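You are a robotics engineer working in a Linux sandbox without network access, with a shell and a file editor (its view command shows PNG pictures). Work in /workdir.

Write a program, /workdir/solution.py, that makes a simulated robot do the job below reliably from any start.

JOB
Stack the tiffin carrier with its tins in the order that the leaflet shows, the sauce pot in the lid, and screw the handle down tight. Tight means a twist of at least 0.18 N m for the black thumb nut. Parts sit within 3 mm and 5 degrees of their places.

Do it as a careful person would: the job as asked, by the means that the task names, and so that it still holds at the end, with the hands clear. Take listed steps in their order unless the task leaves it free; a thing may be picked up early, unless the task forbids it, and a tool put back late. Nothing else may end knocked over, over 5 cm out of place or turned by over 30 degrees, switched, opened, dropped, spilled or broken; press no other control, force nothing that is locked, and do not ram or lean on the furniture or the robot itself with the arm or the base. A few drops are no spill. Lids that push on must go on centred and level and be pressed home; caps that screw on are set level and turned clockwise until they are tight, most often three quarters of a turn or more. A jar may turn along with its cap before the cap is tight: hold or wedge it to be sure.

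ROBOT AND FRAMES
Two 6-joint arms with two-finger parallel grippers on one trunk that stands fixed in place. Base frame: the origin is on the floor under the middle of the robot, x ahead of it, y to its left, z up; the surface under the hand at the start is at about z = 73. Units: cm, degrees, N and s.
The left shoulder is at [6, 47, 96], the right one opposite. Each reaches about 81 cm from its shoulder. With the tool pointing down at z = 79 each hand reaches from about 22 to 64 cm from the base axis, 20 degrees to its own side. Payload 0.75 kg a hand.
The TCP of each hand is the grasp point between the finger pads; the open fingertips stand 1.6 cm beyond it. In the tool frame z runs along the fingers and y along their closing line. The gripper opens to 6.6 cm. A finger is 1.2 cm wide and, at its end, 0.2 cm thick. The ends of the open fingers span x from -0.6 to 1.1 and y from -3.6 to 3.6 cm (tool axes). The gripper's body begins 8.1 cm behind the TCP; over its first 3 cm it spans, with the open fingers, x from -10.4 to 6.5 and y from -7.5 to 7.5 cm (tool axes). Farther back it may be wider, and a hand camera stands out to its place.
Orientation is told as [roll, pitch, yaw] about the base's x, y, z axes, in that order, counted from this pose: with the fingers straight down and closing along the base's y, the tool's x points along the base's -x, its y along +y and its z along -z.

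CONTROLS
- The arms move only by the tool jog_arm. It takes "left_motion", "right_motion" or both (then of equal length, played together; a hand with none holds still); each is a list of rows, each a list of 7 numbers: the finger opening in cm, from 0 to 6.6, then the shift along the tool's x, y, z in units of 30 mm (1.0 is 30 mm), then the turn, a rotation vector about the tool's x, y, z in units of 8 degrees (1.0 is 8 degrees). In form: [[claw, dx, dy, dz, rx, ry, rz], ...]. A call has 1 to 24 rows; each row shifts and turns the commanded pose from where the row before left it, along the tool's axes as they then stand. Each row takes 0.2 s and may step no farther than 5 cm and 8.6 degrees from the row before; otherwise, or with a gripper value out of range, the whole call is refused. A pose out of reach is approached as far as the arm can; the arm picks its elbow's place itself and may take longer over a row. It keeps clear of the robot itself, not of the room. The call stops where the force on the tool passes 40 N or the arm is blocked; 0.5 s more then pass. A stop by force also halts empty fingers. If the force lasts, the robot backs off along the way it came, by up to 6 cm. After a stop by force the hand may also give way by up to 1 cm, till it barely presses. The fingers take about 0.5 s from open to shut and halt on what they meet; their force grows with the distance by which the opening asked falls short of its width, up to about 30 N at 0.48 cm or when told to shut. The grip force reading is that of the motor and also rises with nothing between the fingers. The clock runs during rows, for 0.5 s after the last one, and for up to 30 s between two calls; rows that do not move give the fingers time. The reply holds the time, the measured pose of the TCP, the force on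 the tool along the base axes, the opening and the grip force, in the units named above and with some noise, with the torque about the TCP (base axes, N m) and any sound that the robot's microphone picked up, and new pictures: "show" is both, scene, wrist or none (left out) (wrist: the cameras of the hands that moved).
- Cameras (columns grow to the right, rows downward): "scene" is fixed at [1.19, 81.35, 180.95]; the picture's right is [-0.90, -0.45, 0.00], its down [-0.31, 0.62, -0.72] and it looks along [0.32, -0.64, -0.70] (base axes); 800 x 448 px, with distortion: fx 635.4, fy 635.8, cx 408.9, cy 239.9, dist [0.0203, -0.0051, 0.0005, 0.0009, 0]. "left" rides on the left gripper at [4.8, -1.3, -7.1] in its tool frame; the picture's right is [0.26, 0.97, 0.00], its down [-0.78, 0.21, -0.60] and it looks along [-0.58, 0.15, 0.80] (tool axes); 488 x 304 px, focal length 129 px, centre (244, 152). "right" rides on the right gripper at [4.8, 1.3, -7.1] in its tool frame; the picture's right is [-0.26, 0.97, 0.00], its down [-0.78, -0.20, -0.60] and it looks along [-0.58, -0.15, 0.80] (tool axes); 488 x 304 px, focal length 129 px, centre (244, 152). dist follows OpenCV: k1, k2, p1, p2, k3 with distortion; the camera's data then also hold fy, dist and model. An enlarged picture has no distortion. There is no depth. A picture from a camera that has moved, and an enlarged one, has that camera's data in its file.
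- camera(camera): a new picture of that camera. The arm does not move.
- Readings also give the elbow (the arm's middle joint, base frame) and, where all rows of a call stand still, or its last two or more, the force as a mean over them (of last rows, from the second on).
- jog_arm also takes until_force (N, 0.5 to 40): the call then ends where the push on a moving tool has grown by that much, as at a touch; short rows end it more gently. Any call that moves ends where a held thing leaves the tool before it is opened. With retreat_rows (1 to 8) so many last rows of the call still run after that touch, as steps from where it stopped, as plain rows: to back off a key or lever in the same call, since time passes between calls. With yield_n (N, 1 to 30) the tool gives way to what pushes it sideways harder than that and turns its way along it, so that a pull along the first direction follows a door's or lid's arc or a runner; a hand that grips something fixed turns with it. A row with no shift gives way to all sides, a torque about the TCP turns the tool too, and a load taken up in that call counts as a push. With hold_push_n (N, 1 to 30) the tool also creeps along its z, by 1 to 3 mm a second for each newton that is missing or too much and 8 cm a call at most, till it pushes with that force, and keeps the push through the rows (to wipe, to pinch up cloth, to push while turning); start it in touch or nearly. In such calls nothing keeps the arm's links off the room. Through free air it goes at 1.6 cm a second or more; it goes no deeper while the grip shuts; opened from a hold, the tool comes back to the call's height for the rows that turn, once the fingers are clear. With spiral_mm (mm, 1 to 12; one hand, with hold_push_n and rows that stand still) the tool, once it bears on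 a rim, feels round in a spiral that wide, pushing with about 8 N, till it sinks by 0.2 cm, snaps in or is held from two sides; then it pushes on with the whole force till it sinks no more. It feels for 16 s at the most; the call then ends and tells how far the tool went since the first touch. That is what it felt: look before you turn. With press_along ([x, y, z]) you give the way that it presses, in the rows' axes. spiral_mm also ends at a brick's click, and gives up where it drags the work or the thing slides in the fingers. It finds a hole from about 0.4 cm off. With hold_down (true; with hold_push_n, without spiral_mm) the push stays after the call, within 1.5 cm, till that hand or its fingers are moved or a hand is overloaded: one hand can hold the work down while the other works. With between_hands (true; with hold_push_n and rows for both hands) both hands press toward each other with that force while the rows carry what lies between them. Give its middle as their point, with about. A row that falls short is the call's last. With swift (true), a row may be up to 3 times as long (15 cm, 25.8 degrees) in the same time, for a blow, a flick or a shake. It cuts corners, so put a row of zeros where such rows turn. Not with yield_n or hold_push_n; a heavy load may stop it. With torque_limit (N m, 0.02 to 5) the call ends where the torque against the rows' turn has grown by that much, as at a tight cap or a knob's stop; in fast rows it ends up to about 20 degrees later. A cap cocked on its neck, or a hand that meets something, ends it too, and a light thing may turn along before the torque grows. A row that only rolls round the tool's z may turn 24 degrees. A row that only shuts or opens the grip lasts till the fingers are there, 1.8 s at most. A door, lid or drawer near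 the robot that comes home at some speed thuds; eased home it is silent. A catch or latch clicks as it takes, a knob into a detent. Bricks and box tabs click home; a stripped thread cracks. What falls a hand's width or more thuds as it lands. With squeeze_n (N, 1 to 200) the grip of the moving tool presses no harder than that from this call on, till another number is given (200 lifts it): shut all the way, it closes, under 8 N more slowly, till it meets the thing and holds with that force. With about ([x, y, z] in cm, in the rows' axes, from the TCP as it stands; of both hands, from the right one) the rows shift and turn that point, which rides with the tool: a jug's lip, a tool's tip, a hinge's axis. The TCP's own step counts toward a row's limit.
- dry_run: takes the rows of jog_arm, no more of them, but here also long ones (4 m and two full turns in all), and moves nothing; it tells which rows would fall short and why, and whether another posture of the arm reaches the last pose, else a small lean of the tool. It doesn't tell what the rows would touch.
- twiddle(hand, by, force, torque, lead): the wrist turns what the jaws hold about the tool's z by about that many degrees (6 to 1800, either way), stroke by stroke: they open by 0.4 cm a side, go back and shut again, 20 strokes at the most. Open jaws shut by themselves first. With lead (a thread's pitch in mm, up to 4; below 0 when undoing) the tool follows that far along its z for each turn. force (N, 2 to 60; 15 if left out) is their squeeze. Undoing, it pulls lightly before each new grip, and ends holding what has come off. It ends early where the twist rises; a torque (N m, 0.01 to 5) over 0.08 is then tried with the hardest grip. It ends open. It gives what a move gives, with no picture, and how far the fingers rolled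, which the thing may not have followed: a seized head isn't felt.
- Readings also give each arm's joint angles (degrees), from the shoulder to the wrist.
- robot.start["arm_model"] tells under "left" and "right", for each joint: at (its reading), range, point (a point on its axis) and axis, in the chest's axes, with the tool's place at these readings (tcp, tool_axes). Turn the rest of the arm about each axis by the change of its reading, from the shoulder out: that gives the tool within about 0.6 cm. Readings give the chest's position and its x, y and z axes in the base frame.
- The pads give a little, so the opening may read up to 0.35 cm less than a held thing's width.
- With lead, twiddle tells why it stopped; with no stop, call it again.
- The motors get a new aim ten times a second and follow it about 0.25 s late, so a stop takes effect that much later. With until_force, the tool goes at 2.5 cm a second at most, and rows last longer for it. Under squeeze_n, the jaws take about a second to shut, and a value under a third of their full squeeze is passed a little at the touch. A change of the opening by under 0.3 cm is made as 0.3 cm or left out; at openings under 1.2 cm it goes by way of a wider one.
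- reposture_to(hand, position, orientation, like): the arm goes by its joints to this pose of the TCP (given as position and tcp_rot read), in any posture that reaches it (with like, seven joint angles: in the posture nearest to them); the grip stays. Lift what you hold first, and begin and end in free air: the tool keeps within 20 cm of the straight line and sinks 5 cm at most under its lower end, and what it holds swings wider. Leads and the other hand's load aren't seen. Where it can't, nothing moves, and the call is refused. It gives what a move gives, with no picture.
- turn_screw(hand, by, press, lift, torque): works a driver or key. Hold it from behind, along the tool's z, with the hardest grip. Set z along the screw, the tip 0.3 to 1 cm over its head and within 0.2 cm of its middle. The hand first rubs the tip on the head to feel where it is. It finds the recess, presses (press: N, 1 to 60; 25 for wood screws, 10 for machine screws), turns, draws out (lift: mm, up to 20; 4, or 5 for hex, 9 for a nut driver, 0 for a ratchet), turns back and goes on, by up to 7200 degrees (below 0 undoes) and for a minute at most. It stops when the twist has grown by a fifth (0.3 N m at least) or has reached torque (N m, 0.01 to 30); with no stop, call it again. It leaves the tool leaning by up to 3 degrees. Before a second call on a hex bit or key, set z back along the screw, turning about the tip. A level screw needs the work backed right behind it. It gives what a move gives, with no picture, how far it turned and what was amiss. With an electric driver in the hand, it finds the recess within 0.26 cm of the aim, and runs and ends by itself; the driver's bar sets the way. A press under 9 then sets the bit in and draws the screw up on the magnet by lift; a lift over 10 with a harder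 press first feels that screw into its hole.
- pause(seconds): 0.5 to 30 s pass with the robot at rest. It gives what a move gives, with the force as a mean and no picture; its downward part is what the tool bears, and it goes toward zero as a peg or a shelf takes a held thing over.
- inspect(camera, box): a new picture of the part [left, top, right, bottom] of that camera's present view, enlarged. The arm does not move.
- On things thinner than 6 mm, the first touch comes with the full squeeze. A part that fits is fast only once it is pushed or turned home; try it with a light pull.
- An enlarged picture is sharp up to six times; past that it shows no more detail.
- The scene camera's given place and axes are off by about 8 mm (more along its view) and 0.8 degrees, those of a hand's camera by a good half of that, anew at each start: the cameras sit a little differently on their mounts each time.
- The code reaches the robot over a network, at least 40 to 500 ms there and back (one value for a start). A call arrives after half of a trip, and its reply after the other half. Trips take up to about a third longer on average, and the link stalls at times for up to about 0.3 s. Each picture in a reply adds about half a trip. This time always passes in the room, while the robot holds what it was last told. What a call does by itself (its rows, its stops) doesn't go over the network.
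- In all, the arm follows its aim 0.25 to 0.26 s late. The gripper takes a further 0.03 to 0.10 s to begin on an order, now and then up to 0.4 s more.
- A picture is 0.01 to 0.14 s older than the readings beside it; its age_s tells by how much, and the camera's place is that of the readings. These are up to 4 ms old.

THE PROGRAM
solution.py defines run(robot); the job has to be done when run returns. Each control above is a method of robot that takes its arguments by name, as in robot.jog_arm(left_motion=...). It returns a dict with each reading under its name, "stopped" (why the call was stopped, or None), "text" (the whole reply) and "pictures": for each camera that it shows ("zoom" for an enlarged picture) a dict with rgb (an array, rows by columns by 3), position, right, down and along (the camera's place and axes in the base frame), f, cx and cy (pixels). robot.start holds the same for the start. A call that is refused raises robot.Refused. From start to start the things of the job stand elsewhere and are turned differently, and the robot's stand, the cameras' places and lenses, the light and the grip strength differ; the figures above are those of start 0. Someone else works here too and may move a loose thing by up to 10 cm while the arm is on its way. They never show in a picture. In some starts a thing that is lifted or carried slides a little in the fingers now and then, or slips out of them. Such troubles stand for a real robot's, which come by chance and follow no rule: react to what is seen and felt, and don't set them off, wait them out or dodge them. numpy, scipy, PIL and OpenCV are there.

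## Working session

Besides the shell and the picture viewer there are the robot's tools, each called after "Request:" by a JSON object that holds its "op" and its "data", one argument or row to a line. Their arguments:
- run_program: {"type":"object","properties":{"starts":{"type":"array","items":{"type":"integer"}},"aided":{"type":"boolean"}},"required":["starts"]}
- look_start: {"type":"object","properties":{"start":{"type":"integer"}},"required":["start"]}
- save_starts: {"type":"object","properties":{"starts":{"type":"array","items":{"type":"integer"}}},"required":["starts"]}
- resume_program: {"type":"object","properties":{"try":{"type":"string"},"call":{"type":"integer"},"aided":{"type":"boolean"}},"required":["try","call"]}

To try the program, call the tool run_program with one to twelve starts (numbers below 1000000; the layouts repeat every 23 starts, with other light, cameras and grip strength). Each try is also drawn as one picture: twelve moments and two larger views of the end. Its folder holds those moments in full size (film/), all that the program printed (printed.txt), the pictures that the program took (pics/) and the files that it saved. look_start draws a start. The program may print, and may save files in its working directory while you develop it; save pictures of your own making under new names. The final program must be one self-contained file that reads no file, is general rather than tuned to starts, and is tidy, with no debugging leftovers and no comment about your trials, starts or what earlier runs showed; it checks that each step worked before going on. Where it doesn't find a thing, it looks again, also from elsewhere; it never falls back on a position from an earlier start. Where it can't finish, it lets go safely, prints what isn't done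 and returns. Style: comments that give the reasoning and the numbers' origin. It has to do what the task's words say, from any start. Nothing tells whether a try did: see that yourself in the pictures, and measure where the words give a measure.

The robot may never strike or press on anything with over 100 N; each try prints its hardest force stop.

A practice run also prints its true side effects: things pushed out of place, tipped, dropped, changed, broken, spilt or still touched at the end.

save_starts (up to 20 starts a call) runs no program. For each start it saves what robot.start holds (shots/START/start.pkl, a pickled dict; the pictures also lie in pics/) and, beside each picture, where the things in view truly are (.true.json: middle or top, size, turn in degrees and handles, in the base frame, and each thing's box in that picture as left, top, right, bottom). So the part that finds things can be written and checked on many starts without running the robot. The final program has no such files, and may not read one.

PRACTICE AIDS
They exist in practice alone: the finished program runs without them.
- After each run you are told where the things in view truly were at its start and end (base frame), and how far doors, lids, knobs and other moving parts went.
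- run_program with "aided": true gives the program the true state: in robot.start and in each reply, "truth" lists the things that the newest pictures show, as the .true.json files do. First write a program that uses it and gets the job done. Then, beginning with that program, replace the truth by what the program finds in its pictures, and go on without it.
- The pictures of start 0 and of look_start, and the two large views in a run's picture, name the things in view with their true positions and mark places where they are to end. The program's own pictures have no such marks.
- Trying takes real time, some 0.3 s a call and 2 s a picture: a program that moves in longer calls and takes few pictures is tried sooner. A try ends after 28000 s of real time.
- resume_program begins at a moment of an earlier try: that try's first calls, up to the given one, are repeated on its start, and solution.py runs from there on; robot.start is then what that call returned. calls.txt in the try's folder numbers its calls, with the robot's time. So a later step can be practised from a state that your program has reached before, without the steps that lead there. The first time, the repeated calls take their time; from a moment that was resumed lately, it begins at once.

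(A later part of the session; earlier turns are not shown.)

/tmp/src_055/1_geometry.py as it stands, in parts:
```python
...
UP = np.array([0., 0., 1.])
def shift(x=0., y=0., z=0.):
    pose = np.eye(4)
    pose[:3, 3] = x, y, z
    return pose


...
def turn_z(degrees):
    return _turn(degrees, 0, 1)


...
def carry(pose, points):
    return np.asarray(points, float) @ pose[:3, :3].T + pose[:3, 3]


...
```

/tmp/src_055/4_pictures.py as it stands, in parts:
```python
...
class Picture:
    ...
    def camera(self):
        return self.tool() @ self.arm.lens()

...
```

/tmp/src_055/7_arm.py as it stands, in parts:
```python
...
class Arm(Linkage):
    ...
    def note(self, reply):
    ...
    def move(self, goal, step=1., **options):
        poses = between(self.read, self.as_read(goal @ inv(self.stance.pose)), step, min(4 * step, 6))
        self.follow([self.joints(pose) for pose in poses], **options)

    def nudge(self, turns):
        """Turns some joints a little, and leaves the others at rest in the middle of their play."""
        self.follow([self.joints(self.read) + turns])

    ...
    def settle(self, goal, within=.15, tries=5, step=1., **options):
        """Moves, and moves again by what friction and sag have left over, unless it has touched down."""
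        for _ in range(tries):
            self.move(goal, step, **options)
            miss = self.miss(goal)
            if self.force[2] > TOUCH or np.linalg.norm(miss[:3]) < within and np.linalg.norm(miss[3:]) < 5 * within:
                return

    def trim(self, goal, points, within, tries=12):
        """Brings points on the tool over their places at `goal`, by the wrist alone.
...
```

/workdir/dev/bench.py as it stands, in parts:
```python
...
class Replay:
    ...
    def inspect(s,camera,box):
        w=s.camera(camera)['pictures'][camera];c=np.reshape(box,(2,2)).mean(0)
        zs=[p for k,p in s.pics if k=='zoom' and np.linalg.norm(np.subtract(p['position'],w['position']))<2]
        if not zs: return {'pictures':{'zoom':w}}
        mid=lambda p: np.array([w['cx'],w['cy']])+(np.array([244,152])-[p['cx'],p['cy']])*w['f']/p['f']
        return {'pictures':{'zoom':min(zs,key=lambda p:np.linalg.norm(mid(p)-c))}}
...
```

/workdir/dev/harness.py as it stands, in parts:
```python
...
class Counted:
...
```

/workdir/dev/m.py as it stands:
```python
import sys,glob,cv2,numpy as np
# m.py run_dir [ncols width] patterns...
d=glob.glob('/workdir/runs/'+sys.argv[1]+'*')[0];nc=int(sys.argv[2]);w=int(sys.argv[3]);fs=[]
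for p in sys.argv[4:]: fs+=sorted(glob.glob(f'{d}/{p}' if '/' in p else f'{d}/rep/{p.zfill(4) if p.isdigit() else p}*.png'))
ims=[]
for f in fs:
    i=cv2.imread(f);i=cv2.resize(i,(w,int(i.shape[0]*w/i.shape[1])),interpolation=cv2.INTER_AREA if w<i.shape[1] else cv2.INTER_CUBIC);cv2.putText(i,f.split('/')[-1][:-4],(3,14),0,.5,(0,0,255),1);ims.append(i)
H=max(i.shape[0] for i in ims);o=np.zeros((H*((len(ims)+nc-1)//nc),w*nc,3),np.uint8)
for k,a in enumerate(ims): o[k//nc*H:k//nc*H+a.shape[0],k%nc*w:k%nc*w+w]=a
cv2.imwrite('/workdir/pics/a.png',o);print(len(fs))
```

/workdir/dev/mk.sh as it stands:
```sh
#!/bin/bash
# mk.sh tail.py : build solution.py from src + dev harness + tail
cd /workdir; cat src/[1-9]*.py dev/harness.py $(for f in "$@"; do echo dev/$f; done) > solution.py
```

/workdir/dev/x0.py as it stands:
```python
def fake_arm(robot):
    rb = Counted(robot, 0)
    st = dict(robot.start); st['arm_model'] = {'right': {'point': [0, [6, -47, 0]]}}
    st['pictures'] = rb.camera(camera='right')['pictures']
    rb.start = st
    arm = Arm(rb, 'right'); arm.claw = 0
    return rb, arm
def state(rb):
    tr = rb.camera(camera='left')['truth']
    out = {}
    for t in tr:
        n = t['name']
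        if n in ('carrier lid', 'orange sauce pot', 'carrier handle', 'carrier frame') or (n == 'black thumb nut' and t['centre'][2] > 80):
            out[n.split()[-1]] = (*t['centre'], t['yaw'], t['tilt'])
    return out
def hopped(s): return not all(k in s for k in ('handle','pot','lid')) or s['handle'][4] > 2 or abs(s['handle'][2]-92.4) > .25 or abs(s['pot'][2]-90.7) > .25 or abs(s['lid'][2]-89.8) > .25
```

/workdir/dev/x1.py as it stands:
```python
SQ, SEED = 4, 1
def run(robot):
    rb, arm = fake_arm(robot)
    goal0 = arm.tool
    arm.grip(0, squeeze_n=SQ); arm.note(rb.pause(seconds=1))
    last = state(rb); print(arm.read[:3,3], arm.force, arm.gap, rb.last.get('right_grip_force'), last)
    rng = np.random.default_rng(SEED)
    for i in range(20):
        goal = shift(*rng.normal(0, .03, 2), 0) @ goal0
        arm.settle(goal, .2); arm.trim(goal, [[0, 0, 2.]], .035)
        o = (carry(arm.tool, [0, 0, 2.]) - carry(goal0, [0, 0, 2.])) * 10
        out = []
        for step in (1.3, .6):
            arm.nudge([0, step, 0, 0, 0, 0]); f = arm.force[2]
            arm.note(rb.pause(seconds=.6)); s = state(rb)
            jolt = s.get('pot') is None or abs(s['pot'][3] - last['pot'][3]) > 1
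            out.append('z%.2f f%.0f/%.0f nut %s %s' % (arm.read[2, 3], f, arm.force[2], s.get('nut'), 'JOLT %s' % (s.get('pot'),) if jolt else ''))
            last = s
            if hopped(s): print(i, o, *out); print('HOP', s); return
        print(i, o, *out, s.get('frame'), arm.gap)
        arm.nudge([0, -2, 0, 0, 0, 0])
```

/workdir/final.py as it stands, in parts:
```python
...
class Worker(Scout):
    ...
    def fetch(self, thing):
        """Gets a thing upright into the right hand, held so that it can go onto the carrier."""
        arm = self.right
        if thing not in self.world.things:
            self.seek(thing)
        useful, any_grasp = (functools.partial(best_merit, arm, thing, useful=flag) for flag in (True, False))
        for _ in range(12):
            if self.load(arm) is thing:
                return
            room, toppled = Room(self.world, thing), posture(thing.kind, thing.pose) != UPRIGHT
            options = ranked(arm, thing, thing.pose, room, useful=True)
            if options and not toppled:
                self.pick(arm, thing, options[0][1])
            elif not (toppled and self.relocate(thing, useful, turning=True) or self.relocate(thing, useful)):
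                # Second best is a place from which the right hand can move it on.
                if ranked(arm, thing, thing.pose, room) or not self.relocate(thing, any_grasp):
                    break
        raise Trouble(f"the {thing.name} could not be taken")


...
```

Request:
{"op": "resume_program", "data": {
  "try": "055_start133",
  "call": 571,
  "aided": true
}}

```text
start 133: the program ran to its end; ended at 756 s after 18 calls; force stops 0; side effects: tiffin nut0 is still touched; picture: runs/059_start133/film.png
truly, at the start (base frame, cm): green enamel tin middle [31.1, -22.7, 75.6], turned 105.0 degrees; red enamel tin middle [53.5, 14.2, 75.6], turned -90.0 degrees; white enamel tin middle [51.8, -27.3, 75.6], turned 24.0 degrees; yellow enamel tin middle [33.2, 13.4, 75.6], turned 131.0 degrees; carrier lid middle [56.8, 35.6, 74.6], turned 109.0 degrees; orange sauce pot middle [29.5, 33.7, 75.1], turned -93.0 degrees; carrier handle middle [51.0, -42.8, 76.4], turned 0.0 degrees; black thumb nut middle [55.6, -49.0, 74.8], turned -145.0 degrees; black thumb nut middle [28.9, -42.7, 74.8], turned -117.0 degrees; carrier frame middle [47.5, -6.3, 83.0], turned -90.0 degrees; blue prep board middle [44.5, -6.3, 73.4], turned -90.0 degrees; tiffin leaflet middle [73.5, -11.5, 86.3], turned -91.0 degrees
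truly, at the end (base frame, cm): green enamel tin middle [42.7, -13.9, 76.4], turned -56.0 degrees; red enamel tin middle [42.6, -13.9, 80.0], turned -56.0 degrees; white enamel tin middle [42.7, -13.9, 83.6], turned 124.0 degrees; yellow enamel tin middle [42.7, -13.9, 87.2], turned 124.0 degrees; carrier lid middle [42.7, -13.8, 89.8], turned -56.0 degrees; orange sauce pot middle [43.3, -13.7, 91.6], turned 133.0 degrees; carrier handle middle [40.2, -15.1, 92.2], turned 111.0 degrees; black thumb nut middle [38.5, -7.7, 92.4], turned -144.0 degrees; black thumb nut middle [28.9, -42.7, 74.8], turned -117.0 degrees; carrier frame middle [42.7, -13.8, 83.0], turned -56.0 degrees; blue prep board middle [44.5, -6.3, 73.4], turned -90.0 degrees; tiffin leaflet middle [73.5, -11.5, 86.3], turned -91.0 degrees
[38.5  -7.66 94.98] [-3.  -2.9 -1.2] 2.42 None {'lid': (42.7, -13.9, 89.8, -56.0, 0), 'pot': (42.6, -13.9, 90.7, 128.0, 0), 'handle': (42.7, -13.9, 92.4, 124.0, 0), 'nut': (38.5, -7.8, 93.9, -145.0, 1), 'frame': (42.7, -13.9, 83.0, -56.0, 0)}
0 [-0.11 -0.07  1.3 ] z94.17 f5/5 nut (38.5, -7.7, 93.1, -145.0, 2)  z93.42 f3/2 nut (38.5, -7.7, 92.4, -144.0, 1) JOLT (43.3, -13.7, 91.6, 133.0, 36)
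HOP {'lid': (42.7, -13.8, 89.8, -56.0, 0), 'pot': (43.3, -13.7, 91.6, 133.0, 36), 'handle': (40.2, -15.1, 92.2, 111.0, 32), 'nut': (38.5, -7.7, 92.4, -144.0, 1), 'frame': (42.7, -13.8, 83.0, -56.0, 0)}
```

```bash
cd /workdir; cut -c1-330 runs/059_start133/printed.txt; sed -i 's/^SQ, SEED = .*/SQ, SEED = 4, 1/' dev/x1.py; bash dev/mk.sh x0.py x1.py
```

```text
[38.5  -7.66 94.98] [-3.  -2.9 -1.2] 2.42 None {'lid': (42.7, -13.9, 89.8, -56.0, 0), 'pot': (42.6, -13.9, 90.7, 128.0, 0), 'handle': (42.7, -13.9, 92.4, 124.0, 0), 'nut': (38.5, -7.8, 93.9, -145.0, 1), 'frame': (42.7, -13.9, 83.0, -56.0, 0)}
0 [-0.11 -0.07  1.3 ] z94.17 f5/5 nut (38.5, -7.7, 93.1, -145.0, 2)  z93.42 f3/2 nut (38.5, -7.7, 92.4, -144.0, 1) JOLT (43.3, -13.7, 91.6, 133.0, 36)
HOP {'lid': (42.7, -13.8, 89.8, -56.0, 0), 'pot': (43.3, -13.7, 91.6, 133.0, 36), 'handle': (40.2, -15.1, 92.2, 111.0, 32), 'nut': (38.5, -7.7, 92.4, -144.0, 1), 'frame': (42.7, -13.8, 83.0, -56.0, 0)}
```

Request:
{"op": "resume_program", "data": {
  "try": "055_start133",
  "call": 571,
  "aided": true
}}

```text
start 133: the program ran to its end; ended at 755 s after 16 calls; force stops 0; side effects: tiffin nut0 is still touched; picture: runs/060_start133/film.png
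truly, at the start (base frame, cm): green enamel tin middle [31.1, -22.7, 75.6], turned 105.0 degrees; red enamel tin middle [53.5, 14.2, 75.6], turned -90.0 degrees; white enamel tin middle [51.8, -27.3, 75.6], turned 24.0 degrees; yellow enamel tin middle [33.2, 13.4, 75.6], turned 131.0 degrees; carrier lid middle [56.8, 35.6, 74.6], turned 109.0 degrees; orange sauce pot middle [29.5, 33.7, 75.1], turned -93.0 degrees; carrier handle middle [51.0, -42.8, 76.4], turned 0.0 degrees; black thumb nut middle [55.6, -49.0, 74.8], turned -145.0 degrees; black thumb nut middle [28.9, -42.7, 74.8], turned -117.0 degrees; carrier frame middle [47.5, -6.3, 83.0], turned -90.0 degrees; blue prep board middle [44.5, -6.3, 73.4], turned -90.0 degrees; tiffin leaflet middle [73.5, -11.5, 86.3], turned -91.0 degrees
truly, at the end (base frame, cm): green enamel tin middle [42.7, -13.8, 76.4], turned -51.0 degrees; red enamel tin middle [42.7, -13.9, 80.0], turned -51.0 degrees; white enamel tin middle [42.7, -13.9, 83.6], turned 129.0 degrees; yellow enamel tin middle [42.7, -13.8, 87.2], turned 129.0 degrees; carrier lid middle [42.7, -13.8, 89.8], turned -51.0 degrees; orange sauce pot middle [42.5, -13.6, 91.5], turned 146.0 degrees; carrier handle middle [43.6, -13.1, 92.6], turned 129.0 degrees; black thumb nut middle [38.1, -8.2, 92.9], turned -144.0 degrees; black thumb nut middle [28.9, -42.7, 74.8], turned -117.0 degrees; carrier frame middle [42.7, -13.8, 83.0], turned -51.0 degrees; blue prep board middle [44.5, -6.3, 73.4], turned -90.0 degrees; tiffin leaflet middle [73.5, -11.5, 86.3], turned -91.0 degrees
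[38.57 -7.68 94.99] [-0.5 -0.6 -0.6] 2.5 None {'lid': (42.7, -13.9, 89.8, -56.0, 0), 'pot': (42.6, -13.9, 90.7, 128.0, 0), 'handle': (42.7, -13.9, 92.4, 124.0, 0), 'nut': (38.6, -7.8, 93.9, -145.0, 2), 'frame': (42.7, -13.9, 83.0, -56.0, 0)}
0 [0.33 0.06 1.1 ] z93.67 f-1/-1 nut (38.6, -7.8, 92.6, -144.0, 2)  z93.33 f2/0 nut (38.1, -8.2, 92.9, -144.0, 10) JOLT (42.5, -13.6, 91.5, 146.0, 26)
HOP {'lid': (42.7, -13.8, 89.8, -51.0, 0), 'pot': (42.5, -13.6, 91.5, 146.0, 26), 'handle': (43.6, -13.1, 92.6, 129.0, 33), 'nut': (38.1, -8.2, 92.9, -144.0, 10), 'frame': (42.7, -13.8, 83.0, -51.0, 0)}
```

```bash
cd /workdir; cut -c1-330 runs/060_start133/printed.txt
```

```text
[38.57 -7.68 94.99] [-0.5 -0.6 -0.6] 2.5 None {'lid': (42.7, -13.9, 89.8, -56.0, 0), 'pot': (42.6, -13.9, 90.7, 128.0, 0), 'handle': (42.7, -13.9, 92.4, 124.0, 0), 'nut': (38.6, -7.8, 93.9, -145.0, 2), 'frame': (42.7, -13.9, 83.0, -56.0, 0)}
0 [0.33 0.06 1.1 ] z93.67 f-1/-1 nut (38.6, -7.8, 92.6, -144.0, 2)  z93.33 f2/0 nut (38.1, -8.2, 92.9, -144.0, 10) JOLT (42.5, -13.6, 91.5, 146.0, 26)
HOP {'lid': (42.7, -13.8, 89.8, -51.0, 0), 'pot': (42.5, -13.6, 91.5, 146.0, 26), 'handle': (43.6, -13.1, 92.6, 129.0, 33), 'nut': (38.1, -8.2, 92.9, -144.0, 10), 'frame': (42.7, -13.8, 83.0, -51.0, 0)}
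```

```bash
cd /workdir && cp dev/x1.py dev/x2.py && sed -i 's/^SQ, SEED = .*/SQ, SEED = 200, 2/; s/    goal0 = arm.tool/    tip = carry(arm.tool, [0,0,2.]); arm.roll(arm.joints(arm.aim)[5] + 22); goal0 = arm.tool; goal0 = shift(*(tip - carry(goal0, [0,0,2.]))) @ goal0/' dev/x2.py && bash dev/mk.sh x0.py x2.py
cat > dev/x3.py <<'E'
def run(robot):
    rb, arm = fake_arm(robot)
    goal0 = arm.tool
    last = state(rb); print(last)
    out = carry(turn_z(124), [1, 0, 0]); side = carry(turn_z(214), [1, 0, 0])
    for d in (out, side, -side, out):
        arm.settle(shift(*d * 2.2) @ goal0, .2)
        arm.settle(shift(*d * 2.2 - 1.9 * UP) @ goal0, .2)
        for r in (1.8, 1.6, 1.5, 1.4, 1.3, 1.2):
            arm.move(shift(*d * r - 1.9 * UP) @ goal0, .2); s = state(rb)
            print(r, arm.read[:3, 3], arm.force, s)
            if hopped(s): print('HOP'); return
        arm.settle(shift(*d * 2.2 - 1.9 * UP) @ goal0, .2)
        arm.settle(shift(*d * 2.2) @ goal0, .2)
        f = s['frame']; rod = np.array(f[:3]) + carry(turn_z(f[3]), [-7.4, 0, 0]); f0 = last['frame']; rod0 = np.array(f0[:3]) + carry(turn_z(f0[3]), [-7.4, 0, 0])
        goal0 = shift(*(rod - rod0)) @ goal0; last = s
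E
```

```text
(no output)
```

Request:
{"op": "resume_program", "data": {
  "try": "055_start133",
  "call": 571,
  "aided": true
}}

```text
start 133: the program ran to its end; ended at 928 s after 241 calls; force stops 0; side effects: tiffin nut0 is still touched; picture: runs/061_start133/film.png
truly, at the start (base frame, cm): green enamel tin middle [31.1, -22.7, 75.6], turned 105.0 degrees; red enamel tin middle [53.5, 14.2, 75.6], turned -90.0 degrees; white enamel tin middle [51.8, -27.3, 75.6], turned 24.0 degrees; yellow enamel tin middle [33.2, 13.4, 75.6], turned 131.0 degrees; carrier lid middle [56.8, 35.6, 74.6], turned 109.0 degrees; orange sauce pot middle [29.5, 33.7, 75.1], turned -93.0 degrees; carrier handle middle [51.0, -42.8, 76.4], turned 0.0 degrees; black thumb nut middle [55.6, -49.0, 74.8], turned -145.0 degrees; black thumb nut middle [28.9, -42.7, 74.8], turned -117.0 degrees; carrier frame middle [47.5, -6.3, 83.0], turned -90.0 degrees; blue prep board middle [44.5, -6.3, 73.4], turned -90.0 degrees; tiffin leaflet middle [73.5, -11.5, 86.3], turned -91.0 degrees
truly, at the end (base frame, cm): green enamel tin middle [42.7, -13.9, 76.4], turned -56.0 degrees; red enamel tin middle [42.6, -13.9, 80.0], turned -55.0 degrees; white enamel tin middle [42.6, -13.9, 83.6], turned 124.0 degrees; yellow enamel tin middle [42.7, -13.8, 87.2], turned 124.0 degrees; carrier lid middle [42.7, -13.9, 89.8], turned -56.0 degrees; orange sauce pot middle [42.7, -13.9, 90.7], turned 127.0 degrees; carrier handle middle [42.6, -13.9, 92.4], turned 125.0 degrees; black thumb nut middle [38.5, -7.7, 94.0], turned -165.0 degrees; black thumb nut middle [28.9, -42.7, 74.8], turned -116.0 degrees; carrier frame middle [42.7, -13.9, 83.0], turned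 -55.0 degrees; blue prep board middle [44.5, -6.3, 73.4], turned -90.0 degrees; tiffin leaflet middle [73.5, -11.5, 86.3], turned -91.0 degrees
59 f3/3 nut (38.5, -7.8, 92.5, -166.0, 1)  (42.7, -13.9, 83.0, -56.0, 0) 2.42
4 [-0.17 -0.2  -0.  ] z93.66 f0/-0 nut (38.5, -7.8, 92.6, -166.0, 2)  z93.26 f2/0 nut (38.5, -7.8, 92.2, -166.0, 1)  (42.7, -13.9, 83.0, -56.0, 0) 2.42
5 [ 0.68 -0.42  1.4 ] z94.12 f2/3 nut (38.5, -7.9, 93.1, -166.0, 2)  z93.51 f4/2 nut (38.5, -7.8, 92.5, -166.0, 2)  (42.7, -13.9, 83.0, -56.0, 0) 2.42
6 [ 0.17 -0.35  0.5 ] z94.08 f0/1 nut (38.5, -7.9, 93.0, -166.0, 3)  z94.05 f6/6 nut (38.5, -7.8, 93.0, -166.0, 3)  (42.7, -13.9, 83.0, -56.0, 0) 2.42
7 [-0.2  -0.26  2.  ] z93.67 f-1/-1 nut (38.5, -7.8, 92.6, -166.0, 2)  z93.41 f2/1 nut (38.5, -7.8, 92.4, -166.0, 2)  (42.7, -13.9, 83.0, -56.0, 0) 2.42
8 [ 0.07 -0.44  0.9 ] z94.07 f4/3 nut (38.5, -7.9, 93.1, -165.0, 3)  z93.58 f8/4 nut (38.5, -7.8, 92.6, -165.0, 3)  (42.7, -13.9, 83.0, -56.0, 0) 2.42
9 [ 0.28 -0.09 -0.1 ] z93.95 f5/2 nut (38.5, -7.9, 92.9, -166.0, 3)  z93.53 f4/3 nut (38.5, -7.8, 92.5, -166.0, 3)  (42.7, -13.9, 83.0, -56.0, 0) 2.42
10 [0.08 1.21 1.1 ] z93.88 f1/1 nut (38.4, -7.8, 92.9, -166.0, 3)  z93.33 f-0/-0 nut (38.5, -7.8, 92.3, -166.0, 3)  (42.7, -13.9, 83.0, -55.0, 0) 2.42
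11 [0.27 0.16 0.5 ] z94.05 f2/2 nut (38.4, -7.9, 93.0, -165.0, 3)  z93.54 f1/1 nut (38.5, -7.8, 92.5, -165.0, 3)  (42.7, -13.9, 83.0, -55.0, 0) 2.42
12 [-0.13  0.45  0.8 ] z94.01 f3/-0 nut (38.5, -7.8, 92.9, -166.0, 3)  z93.55 f1/1 nut (38.5, -7.8, 92.5, -166.0, 3)  (42.7, -13.9, 83.0, -55.0, 0) 2.42
13 [ 0.41 -0.51  1.2 ] z94.08 f3/3 nut (38.5, -7.9, 93.1, -165.0, 3)  z93.51 f0/2 nut (38.5, -7.8, 92.5, -165.0, 3)  (42.7, -13.9, 83.0, -56.0, 0) 2.42
14 [-0.61 -0.64 -0.4 ] z94.09 f2/2 nut (38.4, -7.9, 93.1, -166.0, 4)  z94.06 f7/7 nut (38.4, -7.9, 93.1, -166.0, 4)  (42.7, -13.9, 83.0, -56.0, 0) 2.42
15 [0.6  0.04 2.  ] z94.19 f2/1 nut (38.5, -7.9, 93.2, -165.0, 4)  z94.05 f6/6 nut (38.5, -7.9, 93.1, -165.0, 4)  (42.7, -13.9, 83.0, -56.0, 0) 2.42
16 [0.43 0.52 1.  ] z93.73 f1/-0 nut (38.4, -7.8, 92.7, -165.0, 4)  z93.33 f2/1 nut (38.5, -7.8, 92.3, -165.0, 3)  (42.7, -13.9, 83.0, -55.0, 0) 2.42
17 [-0.22 -0.3   0.7 ] z93.62 f0/-1 nut (38.5, -7.8, 92.6, -166.0, 4)  z93.32 f1/1 nut (38.5, -7.8, 92.3, -166.0, 3)  (42.7, -13.9, 83.0, -55.0, 0) 2.42
18 [-0.19  0.29  1.3 ] z94.09 f2/1 nut (38.3, -7.8, 93.1, -165.0, 4)  z93.54 f3/1 nut (38.4, -7.8, 92.5, -165.0, 3)  (42.7, -13.9, 83.0, -55.0, 0) 2.42
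19 [-0.17  0.12  0.9 ] z93.82 f1/2 nut (38.4, -7.8, 92.8, -165.0, 4)  z93.26 f1/1 nut (38.4, -7.8, 92.3, -165.0, 4)  (42.7, -13.9, 83.0, -55.0, 0) 2.42
```

```bash
cd /workdir; cut -c1-330 runs/061_start133/printed.txt; bash dev/mk.sh x0.py x3.py
```

```text
[38.54 -7.62 95.05] [-2.9 -4.6 -1.5] 2.42 None {'lid': (42.7, -13.9, 89.8, -56.0, 0), 'pot': (42.6, -13.9, 90.7, 128.0, 0), 'handle': (42.7, -13.9, 92.4, 124.0, 0), 'nut': (38.6, -7.8, 93.9, -166.0, 1), 'frame': (42.7, -13.9, 83.0, -56.0, 0)}
0 [-0.29 -0.24 -0.1 ] z94.31 f5/5 nut (38.5, -7.9, 93.2, -166.0, 2)  z93.45 f3/2 nut (38.5, -7.8, 92.4, -166.0, 1) JOLT (42.7, -13.9, 90.7, 126.0, 0) (42.7, -13.9, 83.0, -56.0, 0) 2.42
1 [ 0.16 -0.9   1.  ] z94.21 f3/2 nut (38.5, -8.0, 93.2, -166.0, 1)  z94.19 f8/7 nut (38.5, -7.9, 93.1, -166.0, 1)  (42.7, -13.9, 83.0, -56.0, 0) 2.42
2 [ 0.81  0.07 -0.3 ] z93.67 f-0/0 nut (38.5, -7.8, 92.6, -166.0, 1)  z93.35 f2/2 nut (38.5, -7.8, 92.3, -166.0, 1)  (42.7, -13.9, 83.0, -56.0, 0) 2.42
3 [-0.28  0.14 -0.  ] z94.07 f2/2 nut (38.4, -7.8, 93.0, -166.0, 2)  z93.59 f3/3 nut (38.5, -7.8, 92.5, -166.0, 1)  (42.7, -13.9, 83.0, -56.0, 0) 2.42
4 [-0.17 -0.2  -0.  ] z93.66 f0/-0 nut (38.5, -7.8, 92.6, -166.0, 2)  z93.26 f2/0 nut (38.5, -7.8, 92.2, -166.0, 1)  (42.7, -13.9, 83.0, -56.0, 0) 2.42
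5 [ 0.68 -0.42  1.4 ] z94.12 f2/3 nut (38.5, -7.9, 93.1, -166.0, 2)  z93.51 f4/2 nut (38.5, -7.8, 92.5, -166.0, 2)  (42.7, -13.9, 83.0, -56.0, 0) 2.42
6 [ 0.17 -0.35  0.5 ] z94.08 f0/1 nut (38.5, -7.9, 93.0, -166.0, 3)  z94.05 f6/6 nut (38.5, -7.8, 93.0, -166.0, 3)  (42.7, -13.9, 83.0, -56.0, 0) 2.42
7 [-0.2  -0.26  2.  ] z93.67 f-1/-1 nut (38.5, -7.8, 92.6, -166.0, 2)  z93.41 f2/1 nut (38.5, -7.8, 92.4, -166.0, 2)  (42.7, -13.9, 83.0, -56.0, 0) 2.42
8 [ 0.07 -0.44  0.9 ] z94.07 f4/3 nut (38.5, -7.9, 93.1, -165.0, 3)  z93.58 f8/4 nut (38.5, -7.8, 92.6, -165.0, 3)  (42.7, -13.9, 83.0, -56.0, 0) 2.42
9 [ 0.28 -0.09 -0.1 ] z93.95 f5/2 nut (38.5, -7.9, 92.9, -166.0, 3)  z93.53 f4/3 nut (38.5, -7.8, 92.5, -166.0, 3)  (42.7, -13.9, 83.0, -56.0, 0) 2.42
10 [0.08 1.21 1.1 ] z93.88 f1/1 nut (38.4, -7.8, 92.9, -166.0, 3)  z93.33 f-0/-0 nut (38.5, -7.8, 92.3, -166.0, 3)  (42.7, -13.9, 83.0, -55.0, 0) 2.42
11 [0.27 0.16 0.5 ] z94.05 f2/2 nut (38.4, -7.9, 93.0, -165.0, 3)  z93.54 f1/1 nut (38.5, -7.8, 92.5, -165.0, 3)  (42.7, -13.9, 83.0, -55.0, 0) 2.42
12 [-0.13  0.45  0.8 ] z94.01 f3/-0 nut (38.5, -7.8, 92.9, -166.0, 3)  z93.55 f1/1 nut (38.5, -7.8, 92.5, -166.0, 3)  (42.7, -13.9, 83.0, -55.0, 0) 2.42
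13 [ 0.41 -0.51  1.2 ] z94.08 f3/3 nut (38.5, -7.9, 93.1, -165.0, 3)  z93.51 f0/2 nut (38.5, -7.8, 92.5, -165.0, 3)  (42.7, -13.9, 83.0, -56.0, 0) 2.42
14 [-0.61 -0.64 -0.4 ] z94.09 f2/2 nut (38.4, -7.9, 93.1, -166.0, 4)  z94.06 f7/7 nut (38.4, -7.9, 93.1, -166.0, 4)  (42.7, -13.9, 83.0, -56.0, 0) 2.42
15 [0.6  0.04 2.  ] z94.19 f2/1 nut (38.5, -7.9, 93.2, -165.0, 4)  z94.05 f6/6 nut (38.5, -7.9, 93.1, -165.0, 4)  (42.7, -13.9, 83.0, -56.0, 0) 2.42
16 [0.43 0.52 1.  ] z93.73 f1/-0 nut (38.4, -7.8, 92.7, -165.0, 4)  z93.33 f2/1 nut (38.5, -7.8, 92.3, -165.0, 3)  (42.7, -13.9, 83.0, -55.0, 0) 2.42
17 [-0.22 -0.3   0.7 ] z93.62 f0/-1 nut (38.5, -7.8, 92.6, -166.0, 4)  z93.32 f1/1 nut (38.5, -7.8, 92.3, -166.0, 3)  (42.7, -13.9, 83.0, -55.0, 0) 2.42
18 [-0.19  0.29  1.3 ] z94.09 f2/1 nut (38.3, -7.8, 93.1, -165.0, 4)  z93.54 f3/1 nut (38.4, -7.8, 92.5, -165.0, 3)  (42.7, -13.9, 83.0, -55.0, 0) 2.42
19 [-0.17  0.12  0.9 ] z93.82 f1/2 nut (38.4, -7.8, 92.8, -165.0, 4)  z93.26 f1/1 nut (38.4, -7.8, 92.3, -165.0, 4)  (42.7, -13.9, 83.0, -55.0, 0) 2.42
```

Request:
{"op": "resume_program", "data": {
  "try": "055_start133",
  "call": 571,
  "aided": true
}}

```text
start 133: the program ran to its end; ended at 747 s after 8 calls; force stops 0; side effects: tiffin nut0 is still touched; picture: runs/062_start133/film.png
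truly, at the start (base frame, cm): green enamel tin middle [31.1, -22.7, 75.6], turned 105.0 degrees; red enamel tin middle [53.5, 14.2, 75.6], turned -90.0 degrees; white enamel tin middle [51.8, -27.3, 75.6], turned 24.0 degrees; yellow enamel tin middle [33.2, 13.4, 75.6], turned 131.0 degrees; carrier lid middle [56.8, 35.6, 74.6], turned 109.0 degrees; orange sauce pot middle [29.5, 33.7, 75.1], turned -93.0 degrees; carrier handle middle [51.0, -42.8, 76.4], turned 0.0 degrees; black thumb nut middle [55.6, -49.0, 74.8], turned -145.0 degrees; black thumb nut middle [28.9, -42.7, 74.8], turned -117.0 degrees; carrier frame middle [47.5, -6.3, 83.0], turned -90.0 degrees; blue prep board middle [44.5, -6.3, 73.4], turned -90.0 degrees; tiffin leaflet middle [73.5, -11.5, 86.3], turned -91.0 degrees
truly, at the end (base frame, cm): green enamel tin middle [42.6, -14.0, 76.4], turned -55.0 degrees; red enamel tin middle [42.5, -14.0, 80.0], turned -54.0 degrees; white enamel tin middle [42.6, -14.0, 83.6], turned 126.0 degrees; yellow enamel tin middle [42.5, -13.9, 87.2], turned 126.0 degrees; carrier lid middle [42.5, -13.9, 89.8], turned -54.0 degrees; orange sauce pot middle [44.1, -13.9, 91.9], turned 156.0 degrees; carrier handle middle [43.1, -13.6, 92.6], turned 126.0 degrees; black thumb nut middle [37.4, -6.6, 91.9], turned -145.0 degrees; black thumb nut middle [28.9, -42.7, 74.8], turned -117.0 degrees; carrier frame middle [42.6, -14.0, 83.0], turned -54.0 degrees; blue prep board middle [44.5, -6.3, 73.4], turned -90.0 degrees; tiffin leaflet middle [73.5, -11.5, 86.3], turned -91.0 degrees
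{'lid': (42.7, -13.9, 89.8, -56.0, 0), 'pot': (42.6, -13.9, 90.7, 128.0, 0), 'handle': (42.7, -13.9, 92.4, 124.0, 0), 'nut': (38.5, -7.8, 93.8, -145.0, 1), 'frame': (42.7, -13.9, 83.0, -56.0, 0)}
1.8 [37.49 -6.16 92.86] [ 6.2  8.  -0.3] {'lid': (42.7, -13.9, 89.8, -56.0, 0), 'pot': (42.6, -13.9, 90.7, 128.0, 0), 'handle': (42.7, -13.9, 92.4, 124.0, 0), 'nut': (37.5, -6.3, 91.7, -145.0, 2), 'frame': (42.7, -13.9, 83.0, -56.0, 0)}
1.6 [37.41 -6.45 92.99] [ 3.1  4.1 -2.3] {'lid': (42.5, -13.9, 89.8, -54.0, 0), 'pot': (44.1, -13.9, 91.9, 156.0, 0), 'handle': (43.1, -13.6, 92.6, 126.0, 17), 'nut': (37.4, -6.6, 91.9, -145.0, 2), 'frame': (42.6, -14.0, 83.0, -54.0, 0)}
HOP
```

```bash
cd /workdir; cut -c1-330 runs/062_start133/printed.txt
```

```text
{'lid': (42.7, -13.9, 89.8, -56.0, 0), 'pot': (42.6, -13.9, 90.7, 128.0, 0), 'handle': (42.7, -13.9, 92.4, 124.0, 0), 'nut': (38.5, -7.8, 93.8, -145.0, 1), 'frame': (42.7, -13.9, 83.0, -56.0, 0)}
1.8 [37.49 -6.16 92.86] [ 6.2  8.  -0.3] {'lid': (42.7, -13.9, 89.8, -56.0, 0), 'pot': (42.6, -13.9, 90.7, 128.0, 0), 'handle': (42.7, -13.9, 92.4, 124.0, 0), 'nut': (37.5, -6.3, 91.7, -145.0, 2), 'frame': (42.7, -13.9, 83.0, -56.0, 0)}
1.6 [37.41 -6.45 92.99] [ 3.1  4.1 -2.3] {'lid': (42.5, -13.9, 89.8, -54.0, 0), 'pot': (44.1, -13.9, 91.9, 156.0, 0), 'handle': (43.1, -13.6, 92.6, 126.0, 17), 'nut': (37.4, -6.6, 91.9, -145.0, 2), 'frame': (42.6, -14.0, 83.0, -54.0, 0)}
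HOP
```

```bash
cd /workdir; python - <<'E'
s=open('dev/x2.py').read()
s=s.replace("range(20)","range(12)").replace("        out = []\n","        out = []\n        if i: [arm.note(rb.pause(seconds=30)) for _ in range(2)]\n")
s=s.replace("abs(s['pot'][3] - last['pot'][3]) > 1","s['pot'] != last['pot']")
open('dev/x4.py','w').write(s)
E
bash dev/mk.sh x0.py x4.py
```

```text
(no output)
```

Request:
{"op": "resume_program", "data": {
  "try": "055_start133",
  "call": 571,
  "aided": true
}}

```text
start 133: the program ran to its end; ended at 750 s after 11 calls; force stops 0; side effects: tiffin nut0 is still touched; picture: runs/063_start133/film.png
truly, at the start (base frame, cm): green enamel tin middle [31.1, -22.7, 75.6], turned 105.0 degrees; red enamel tin middle [53.5, 14.2, 75.6], turned -90.0 degrees; white enamel tin middle [51.8, -27.3, 75.6], turned 24.0 degrees; yellow enamel tin middle [33.2, 13.4, 75.6], turned 131.0 degrees; carrier lid middle [56.8, 35.6, 74.6], turned 109.0 degrees; orange sauce pot middle [29.5, 33.7, 75.1], turned -93.0 degrees; carrier handle middle [51.0, -42.8, 76.4], turned 0.0 degrees; black thumb nut middle [55.6, -49.0, 74.8], turned -145.0 degrees; black thumb nut middle [28.9, -42.7, 74.8], turned -117.0 degrees; carrier frame middle [47.5, -6.3, 83.0], turned -90.0 degrees; blue prep board middle [44.5, -6.3, 73.4], turned -90.0 degrees; tiffin leaflet middle [73.5, -11.5, 86.3], turned -91.0 degrees
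truly, at the end (base frame, cm): green enamel tin middle [42.7, -13.8, 76.4], turned -56.0 degrees; red enamel tin middle [42.6, -13.8, 80.0], turned -56.0 degrees; white enamel tin middle [42.6, -13.7, 83.6], turned 124.0 degrees; yellow enamel tin middle [42.6, -13.8, 87.2], turned 124.0 degrees; carrier lid middle [42.7, -13.8, 89.8], turned -56.0 degrees; orange sauce pot middle [42.7, -13.8, 90.7], turned 133.0 degrees; carrier handle middle [39.9, -15.1, 92.2], turned 109.0 degrees; black thumb nut middle [38.4, -7.7, 92.6], turned -166.0 degrees; black thumb nut middle [28.9, -42.7, 74.8], turned -117.0 degrees; carrier frame middle [42.7, -13.8, 83.0], turned -56.0 degrees; blue prep board middle [44.5, -6.3, 73.4], turned -90.0 degrees; tiffin leaflet middle [73.5, -11.5, 86.3], turned -91.0 degrees
[38.56 -7.59 95.08] [-3.1 -4.8 -1.6] 2.42 None {'lid': (42.7, -13.9, 89.8, -56.0, 0), 'pot': (42.6, -13.9, 90.7, 128.0, 0), 'handle': (42.7, -13.9, 92.4, 124.0, 0), 'nut': (38.6, -7.7, 94.0, -167.0, 1), 'frame': (42.7, -13.9, 83.0, -56.0, 0)}
0 [ 0.35  0.12 -1.1 ] z93.72 f0/1 nut (38.4, -7.7, 92.6, -166.0, 1) JOLT (42.7, -13.8, 90.7, 133.0, 0)
HOP {'lid': (42.7, -13.8, 89.8, -56.0, 0), 'pot': (42.7, -13.8, 90.7, 133.0, 0), 'handle': (39.9, -15.1, 92.2, 109.0, 31), 'nut': (38.4, -7.7, 92.6, -166.0, 1), 'frame': (42.7, -13.8, 83.0, -56.0, 0)}
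```

```bash
cd /workdir; cut -c1-330 runs/063_start133/printed.txt
```

```text
[38.56 -7.59 95.08] [-3.1 -4.8 -1.6] 2.42 None {'lid': (42.7, -13.9, 89.8, -56.0, 0), 'pot': (42.6, -13.9, 90.7, 128.0, 0), 'handle': (42.7, -13.9, 92.4, 124.0, 0), 'nut': (38.6, -7.7, 94.0, -167.0, 1), 'frame': (42.7, -13.9, 83.0, -56.0, 0)}
0 [ 0.35  0.12 -1.1 ] z93.72 f0/1 nut (38.4, -7.7, 92.6, -166.0, 1) JOLT (42.7, -13.8, 90.7, 133.0, 0)
HOP {'lid': (42.7, -13.8, 89.8, -56.0, 0), 'pot': (42.7, -13.8, 90.7, 133.0, 0), 'handle': (39.9, -15.1, 92.2, 109.0, 31), 'nut': (38.4, -7.7, 92.6, -166.0, 1), 'frame': (42.7, -13.8, 83.0, -56.0, 0)}
```

```bash
cd /workdir && cat > dev/x4.py <<'E'
def run(robot):
    rb, arm = fake_arm(robot)
    goal0 = arm.tool
    s0 = state(rb); print(s0)
    def rod(s): f = s['frame']; return np.array(f[:3]) + carry(turn_z(f[3]), [-7.4, 0, 0])
    for i, rest in enumerate((0, 0, 0, 60, 0, 60, 0, 120, 0, 30, 30, 60, 60)):
        s = state(rb)
        goal = shift(*(rod(s) - rod(s0))) @ shift(.06 * (-1) ** i, .05, 0) @ goal0
        arm.settle(goal, .2); arm.trim(goal, [[0, 0, 2.]], .035)
        for _ in range(rest // 30): arm.note(rb.pause(seconds=30))
        a = state(rb)
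        arm.nudge([0, 1.5, 0, 0, 0, 0]); f = arm.force
        arm.note(rb.pause(seconds=1)); b = state(rb)
        print(i, 'rest', rest, f, {k: (a.get(k), b.get(k)) for k in ('lid', 'pot', 'handle') if a.get(k) != b.get(k)}, b.get('nut'))
        arm.nudge([0, -1.8, 0, 0, 0, 0])
E
bash dev/mk.sh x0.py x4.py
```

```text
(no output)
```

Request:
{"op": "resume_program", "data": {
  "try": "055_start133",
  "call": 571,
  "aided": true
}}

```text
start 133: the program ran to its end; ended at 1273 s after 160 calls; force stops 0; side effects: tiffin nut0 is still touched; picture: runs/064_start133/film.png
truly, at the start (base frame, cm): green enamel tin middle [31.1, -22.7, 75.6], turned 105.0 degrees; red enamel tin middle [53.5, 14.2, 75.6], turned -90.0 degrees; white enamel tin middle [51.8, -27.3, 75.6], turned 24.0 degrees; yellow enamel tin middle [33.2, 13.4, 75.6], turned 131.0 degrees; carrier lid middle [56.8, 35.6, 74.6], turned 109.0 degrees; orange sauce pot middle [29.5, 33.7, 75.1], turned -93.0 degrees; carrier handle middle [51.0, -42.8, 76.4], turned 0.0 degrees; black thumb nut middle [55.6, -49.0, 74.8], turned -145.0 degrees; black thumb nut middle [28.9, -42.7, 74.8], turned -117.0 degrees; carrier frame middle [47.5, -6.3, 83.0], turned -90.0 degrees; blue prep board middle [44.5, -6.3, 73.4], turned -90.0 degrees; tiffin leaflet middle [73.5, -11.5, 86.3], turned -91.0 degrees
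truly, at the end (base frame, cm): green enamel tin middle [42.7, -13.9, 76.4], turned -56.0 degrees; red enamel tin middle [42.7, -13.9, 80.0], turned -56.0 degrees; white enamel tin middle [42.7, -13.8, 83.6], turned 124.0 degrees; yellow enamel tin middle [42.7, -13.8, 87.2], turned 124.0 degrees; carrier lid middle [42.7, -13.8, 89.8], turned -56.0 degrees; orange sauce pot middle [42.6, -13.7, 90.7], turned 116.0 degrees; carrier handle middle [42.7, -13.9, 92.4], turned 124.0 degrees; black thumb nut middle [38.6, -7.6, 94.1], turned -144.0 degrees; black thumb nut middle [28.9, -42.7, 74.8], turned -117.0 degrees; carrier frame middle [42.7, -13.8, 83.0], turned -56.0 degrees; blue prep board middle [44.5, -6.3, 73.4], turned -90.0 degrees; tiffin leaflet middle [73.5, -11.5, 86.3], turned -91.0 degrees
{'lid': (42.7, -13.9, 89.8, -56.0, 0), 'pot': (42.6, -13.9, 90.7, 128.0, 0), 'handle': (42.7, -13.9, 92.4, 124.0, 0), 'nut': (38.5, -7.8, 93.8, -145.0, 1), 'frame': (42.7, -13.9, 83.0, -56.0, 0)}
0 rest 0 [-3.5 -6.2  3.6] {'lid': ((42.7, -13.9, 89.8, -56.0, 0), (42.7, -13.8, 89.8, -56.0, 0)), 'pot': ((42.6, -13.9, 90.7, 128.0, 0), (42.7, -13.8, 90.7, 122.0, 0)), 'handle': ((42.7, -13.9, 92.4, 124.0, 0), (42.6, -13.8, 92.4, 124.0, 1))} (38.5, -7.8, 92.6, -145.0, 2)
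1 rest 0 [-3.3 -5.2 -1.1] {} (38.5, -7.7, 92.4, -145.0, 2)
2 rest 0 [-3.  -4.5  0.2] {} (38.5, -7.7, 92.7, -145.0, 2)
3 rest 60 [-1.7 -2.   4.3] {} (38.6, -7.6, 93.1, -144.0, 1)
4 rest 0 [0.8 0.3 1.5] {} (38.5, -7.7, 92.7, -144.0, 1)
5 rest 60 [-1.1 -0.8  0.6] {} (38.5, -7.7, 92.6, -145.0, 2)
6 rest 0 [-5.  -5.9 -1.4] {} (38.5, -7.8, 92.4, -144.0, 2)
7 rest 120 [-5.2 -6.   3.7] {} (38.6, -7.7, 93.0, -144.0, 2)
8 rest 0 [-2.2 -2.8  7.6] {} (38.7, -7.6, 93.1, -144.0, 1)
9 rest 30 [-1.5 -2.6  6.4] {} (38.5, -7.7, 93.0, -144.0, 1)
10 rest 30 [-2.6 -4.6  4.9] {} (38.6, -7.5, 93.1, -144.0, 2)
11 rest 60 [-5.1 -6.   5.4] {} (38.6, -7.6, 93.0, -144.0, 2)
12 rest 60 [-3.8 -5.1 -0.5] {} (38.6, -7.7, 92.5, -144.0, 3)
```

```bash
cd /workdir; cut -c1-400 runs/064_start133/printed.txt
```

```text
{'lid': (42.7, -13.9, 89.8, -56.0, 0), 'pot': (42.6, -13.9, 90.7, 128.0, 0), 'handle': (42.7, -13.9, 92.4, 124.0, 0), 'nut': (38.5, -7.8, 93.8, -145.0, 1), 'frame': (42.7, -13.9, 83.0, -56.0, 0)}
0 rest 0 [-3.5 -6.2  3.6] {'lid': ((42.7, -13.9, 89.8, -56.0, 0), (42.7, -13.8, 89.8, -56.0, 0)), 'pot': ((42.6, -13.9, 90.7, 128.0, 0), (42.7, -13.8, 90.7, 122.0, 0)), 'handle': ((42.7, -13.9, 92.4, 124.0, 0), (42.6, -13.8, 92.4, 124.0, 1))} (38.5, -7.8, 92.6, -145.0, 2)
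1 rest 0 [-3.3 -5.2 -1.1] {} (38.5, -7.7, 92.4, -145.0, 2)
2 rest 0 [-3.  -4.5  0.2] {} (38.5, -7.7, 92.7, -145.0, 2)
3 rest 60 [-1.7 -2.   4.3] {} (38.6, -7.6, 93.1, -144.0, 1)
4 rest 0 [0.8 0.3 1.5] {} (38.5, -7.7, 92.7, -144.0, 1)
5 rest 60 [-1.1 -0.8  0.6] {} (38.5, -7.7, 92.6, -145.0, 2)
6 rest 0 [-5.  -5.9 -1.4] {} (38.5, -7.8, 92.4, -144.0, 2)
7 rest 120 [-5.2 -6.   3.7] {} (38.6, -7.7, 93.0, -144.0, 2)
8 rest 0 [-2.2 -2.8  7.6] {} (38.7, -7.6, 93.1, -144.0, 1)
9 rest 30 [-1.5 -2.6  6.4] {} (38.5, -7.7, 93.0, -144.0, 1)
10 rest 30 [-2.6 -4.6  4.9] {} (38.6, -7.5, 93.1, -144.0, 2)
11 rest 60 [-5.1 -6.   5.4] {} (38.6, -7.6, 93.0, -144.0, 2)
12 rest 60 [-3.8 -5.1 -0.5] {} (38.6, -7.7, 92.5, -144.0, 3)
```

```bash
cd /workdir && cat > dev/x5.py <<'E'
def tr(r):
    for t in r['truth']:
        if t['name'] in ('carrier frame', 'carrier handle', 'black thumb nut', 'carrier lid'): print('   ', t['name'], t['centre'], t['yaw'], t['tilt'])
def pics(rb):
    tr(rb.camera(camera='left')); rb.camera(camera='right')
    rb.inspect(camera='left', box=[220, 100, 301, 151]); rb.inspect(camera='right', box=[170, 90, 291, 166])
def run(robot):
    rb = Counted(robot, 0)
    print(robot.start['text']); pics(rb)
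    r = rb.jog_arm(right_motion=[[0, 0, 0, 0, 0, 0, 0]] * 3, squeeze_n=200); print(r['text']); pics(rb)
E
bash dev/mk.sh x0.py x5.py
```

```text
(no output)
```

Request:
{"op": "resume_program", "data": {
  "try": "055_start143",
  "call": 817,
  "aided": true
}}

```text
start 143: the program ran to its end; ended at 1076 s after 9 calls; force stops 0; side effects: tiffin nut0 is still touched; picture: runs/065_start143/film.png
truly, at the start (base frame, cm): green enamel tin middle [38.0, -26.8, 75.6], turned -90.0 degrees; red enamel tin middle [53.5, 14.2, 75.6], turned -90.0 degrees; white enamel tin middle [53.5, -26.8, 75.6], turned -90.0 degrees; yellow enamel tin middle [32.9, 17.9, 75.6], turned 98.0 degrees; carrier lid middle [51.8, 36.0, 74.6], turned -157.0 degrees; orange sauce pot middle [37.8, 34.1, 75.1], turned -163.0 degrees; carrier handle middle [51.4, -48.8, 76.4], turned -21.0 degrees; black thumb nut middle [37.8, -45.9, 74.8], turned 65.0 degrees; black thumb nut middle [32.9, -45.1, 74.8], turned -177.0 degrees; carrier frame middle [47.5, -6.3, 83.0], turned -90.0 degrees; blue prep board middle [44.5, -6.3, 73.4], turned -90.0 degrees; tiffin leaflet middle [74.8, -8.6, 86.3], turned -91.0 degrees
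truly, at the end (base frame, cm): green enamel tin middle [43.5, -12.7, 76.4], turned -54.0 degrees; red enamel tin middle [43.6, -12.7, 80.0], turned -54.0 degrees; white enamel tin middle [43.6, -12.6, 83.6], turned 126.0 degrees; yellow enamel tin middle [43.6, -12.6, 87.2], turned -54.0 degrees; carrier lid middle [43.6, -12.7, 89.8], turned 126.0 degrees; orange sauce pot middle [43.7, -12.7, 90.7], turned 119.0 degrees; carrier handle middle [43.5, -12.6, 92.4], turned 126.0 degrees; black thumb nut middle [47.9, -18.7, 91.8], turned -110.0 degrees; black thumb nut middle [39.2, -6.7, 91.3], turned -5.0 degrees; carrier frame middle [43.6, -12.7, 83.0], turned -54.0 degrees; blue prep board middle [44.5, -6.3, 73.4], turned -90.0 degrees; tiffin leaflet middle [74.8, -8.6, 86.3], turned -91.0 degrees
time: 1072.7
left_position: [44.42, 4.16, 97.83]
left_tcp_rot: [15.3, -47.1, -118.3]
left_ft_force: [0.2, 0.0, -0.7]
left_ft_torque: [0.0, -0.01, 0.02]
left_finger_gap: 6.6
left_grip_force: 0.0
left_joint angles: [34.6, 30.2, 0.0, 75.3, 51.1, 59.8, -98.2]
left_elbow: [22.58, 35.5, 118.91]
right_position: [48.01, -19.46, 94.39]
right_tcp_rot: [-2.7, -0.1, -176.7]
right_ft_force: [2.3, -1.2, 4.6]
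right_ft_torque: [0.08, -0.21, 0.0]
right_finger_gap: 3.81
right_grip_force: 0.2
right_joint angles: [32.3, 30.0, 0.0, 68.8, 2.4, 79.9, -151.4]
right_elbow: [23.1, -36.21, 118.97]
right joints allow a turn about the tool's z of: [320.0, -20.0]
chest position: [-0.01, 0.01, 95.99]
chest axes: [[1.0, 0.0, 0.0], [0.0, 1.0, 0.0], [0.0, 0.0, 1.0]]
    carrier lid [43.3, -12.6, 89.8] 129.0 0
    carrier handle [43.2, -12.6, 92.4] 129.0 0
    black thumb nut [47.9, -18.4, 91.8] -105.0 0
    black thumb nut [38.7, -6.8, 91.3] -3.0 0
    carrier frame [43.3, -12.6, 83.0] -51.0 0
time: 1075.0
left_position: [44.42, 4.16, 97.83]
left_tcp_rot: [15.3, -47.1, -118.3]
left_ft_force: [0.9, 0.0, 0.9]
left_mean force: [-0.12, -0.1, -0.04]
left_ft_torque: [0.03, 0.03, -0.03]
left_finger_gap: 6.6
left_grip_force: 0.0
left_joint angles: [34.6, 30.2, 0.0, 75.3, 51.1, 59.8, -98.2]
left_elbow: [22.58, 35.5, 118.91]
right_position: [47.81, -19.29, 94.46]
right_tcp_rot: [-2.8, -0.4, -176.6]
right_ft_force: [2.0, -0.3, 6.4]
right_mean force: [1.89, -0.12, 6.32]
right_ft_torque: [0.01, -0.22, -0.03]
right_finger_gap: 0.0
right_grip_force: 24.5
right_joint angles: [32.5, 29.9, 0.0, 68.9, 2.6, 80.2, -151.4]
right_elbow: [22.99, -36.21, 119.0]
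right joints allow a turn about the tool's z of: [320.0, -20.0]
chest position: [-0.01, 0.01, 95.99]
chest axes: [[1.0, 0.0, 0.0], [0.0, 1.0, 0.0], [0.0, 0.0, 1.0]]
    carrier lid [43.6, -12.7, 89.8] 126.0 0
    carrier handle [43.5, -12.6, 92.4] 126.0 0
    black thumb nut [47.9, -18.7, 91.8] -110.0 0
    black thumb nut [39.2, -6.7, 91.3] -5.0 0
    carrier frame [43.6, -12.7, 83.0] -54.0 0
```

```bash
cd /workdir; grep -v "^left\|chest" runs/065_start143/printed.txt | cut -c1-300; python dev/m.py 065_start143 4 480 'rep/*.png'
```

```text
time: 1072.7
right_position: [48.01, -19.46, 94.39]
right_tcp_rot: [-2.7, -0.1, -176.7]
right_ft_force: [2.3, -1.2, 4.6]
right_ft_torque: [0.08, -0.21, 0.0]
right_finger_gap: 3.81
right_grip_force: 0.2
right_joint angles: [32.3, 30.0, 0.0, 68.8, 2.4, 79.9, -151.4]
right_elbow: [23.1, -36.21, 118.97]
right joints allow a turn about the tool's z of: [320.0, -20.0]
    carrier lid [43.3, -12.6, 89.8] 129.0 0
    carrier handle [43.2, -12.6, 92.4] 129.0 0
    black thumb nut [47.9, -18.4, 91.8] -105.0 0
    black thumb nut [38.7, -6.8, 91.3] -3.0 0
    carrier frame [43.3, -12.6, 83.0] -51.0 0
time: 1075.0
right_position: [47.81, -19.29, 94.46]
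right_tcp_rot: [-2.8, -0.4, -176.6]
right_ft_force: [2.0, -0.3, 6.4]
right_mean force: [1.89, -0.12, 6.32]
right_ft_torque: [0.01, -0.22, -0.03]
right_finger_gap: 0.0
right_grip_force: 24.5
right_joint angles: [32.5, 29.9, 0.0, 68.9, 2.6, 80.2, -151.4]
right_elbow: [22.99, -36.21, 119.0]
right joints allow a turn about the tool's z of: [320.0, -20.0]
    carrier lid [43.6, -12.7, 89.8] 126.0 0
    carrier handle [43.5, -12.6, 92.4] 126.0 0
    black thumb nut [47.9, -18.7, 91.8] -110.0 0
    black thumb nut [39.2, -6.7, 91.3] -5.0 0
    carrier frame [43.6, -12.7, 83.0] -54.0 0
8
```

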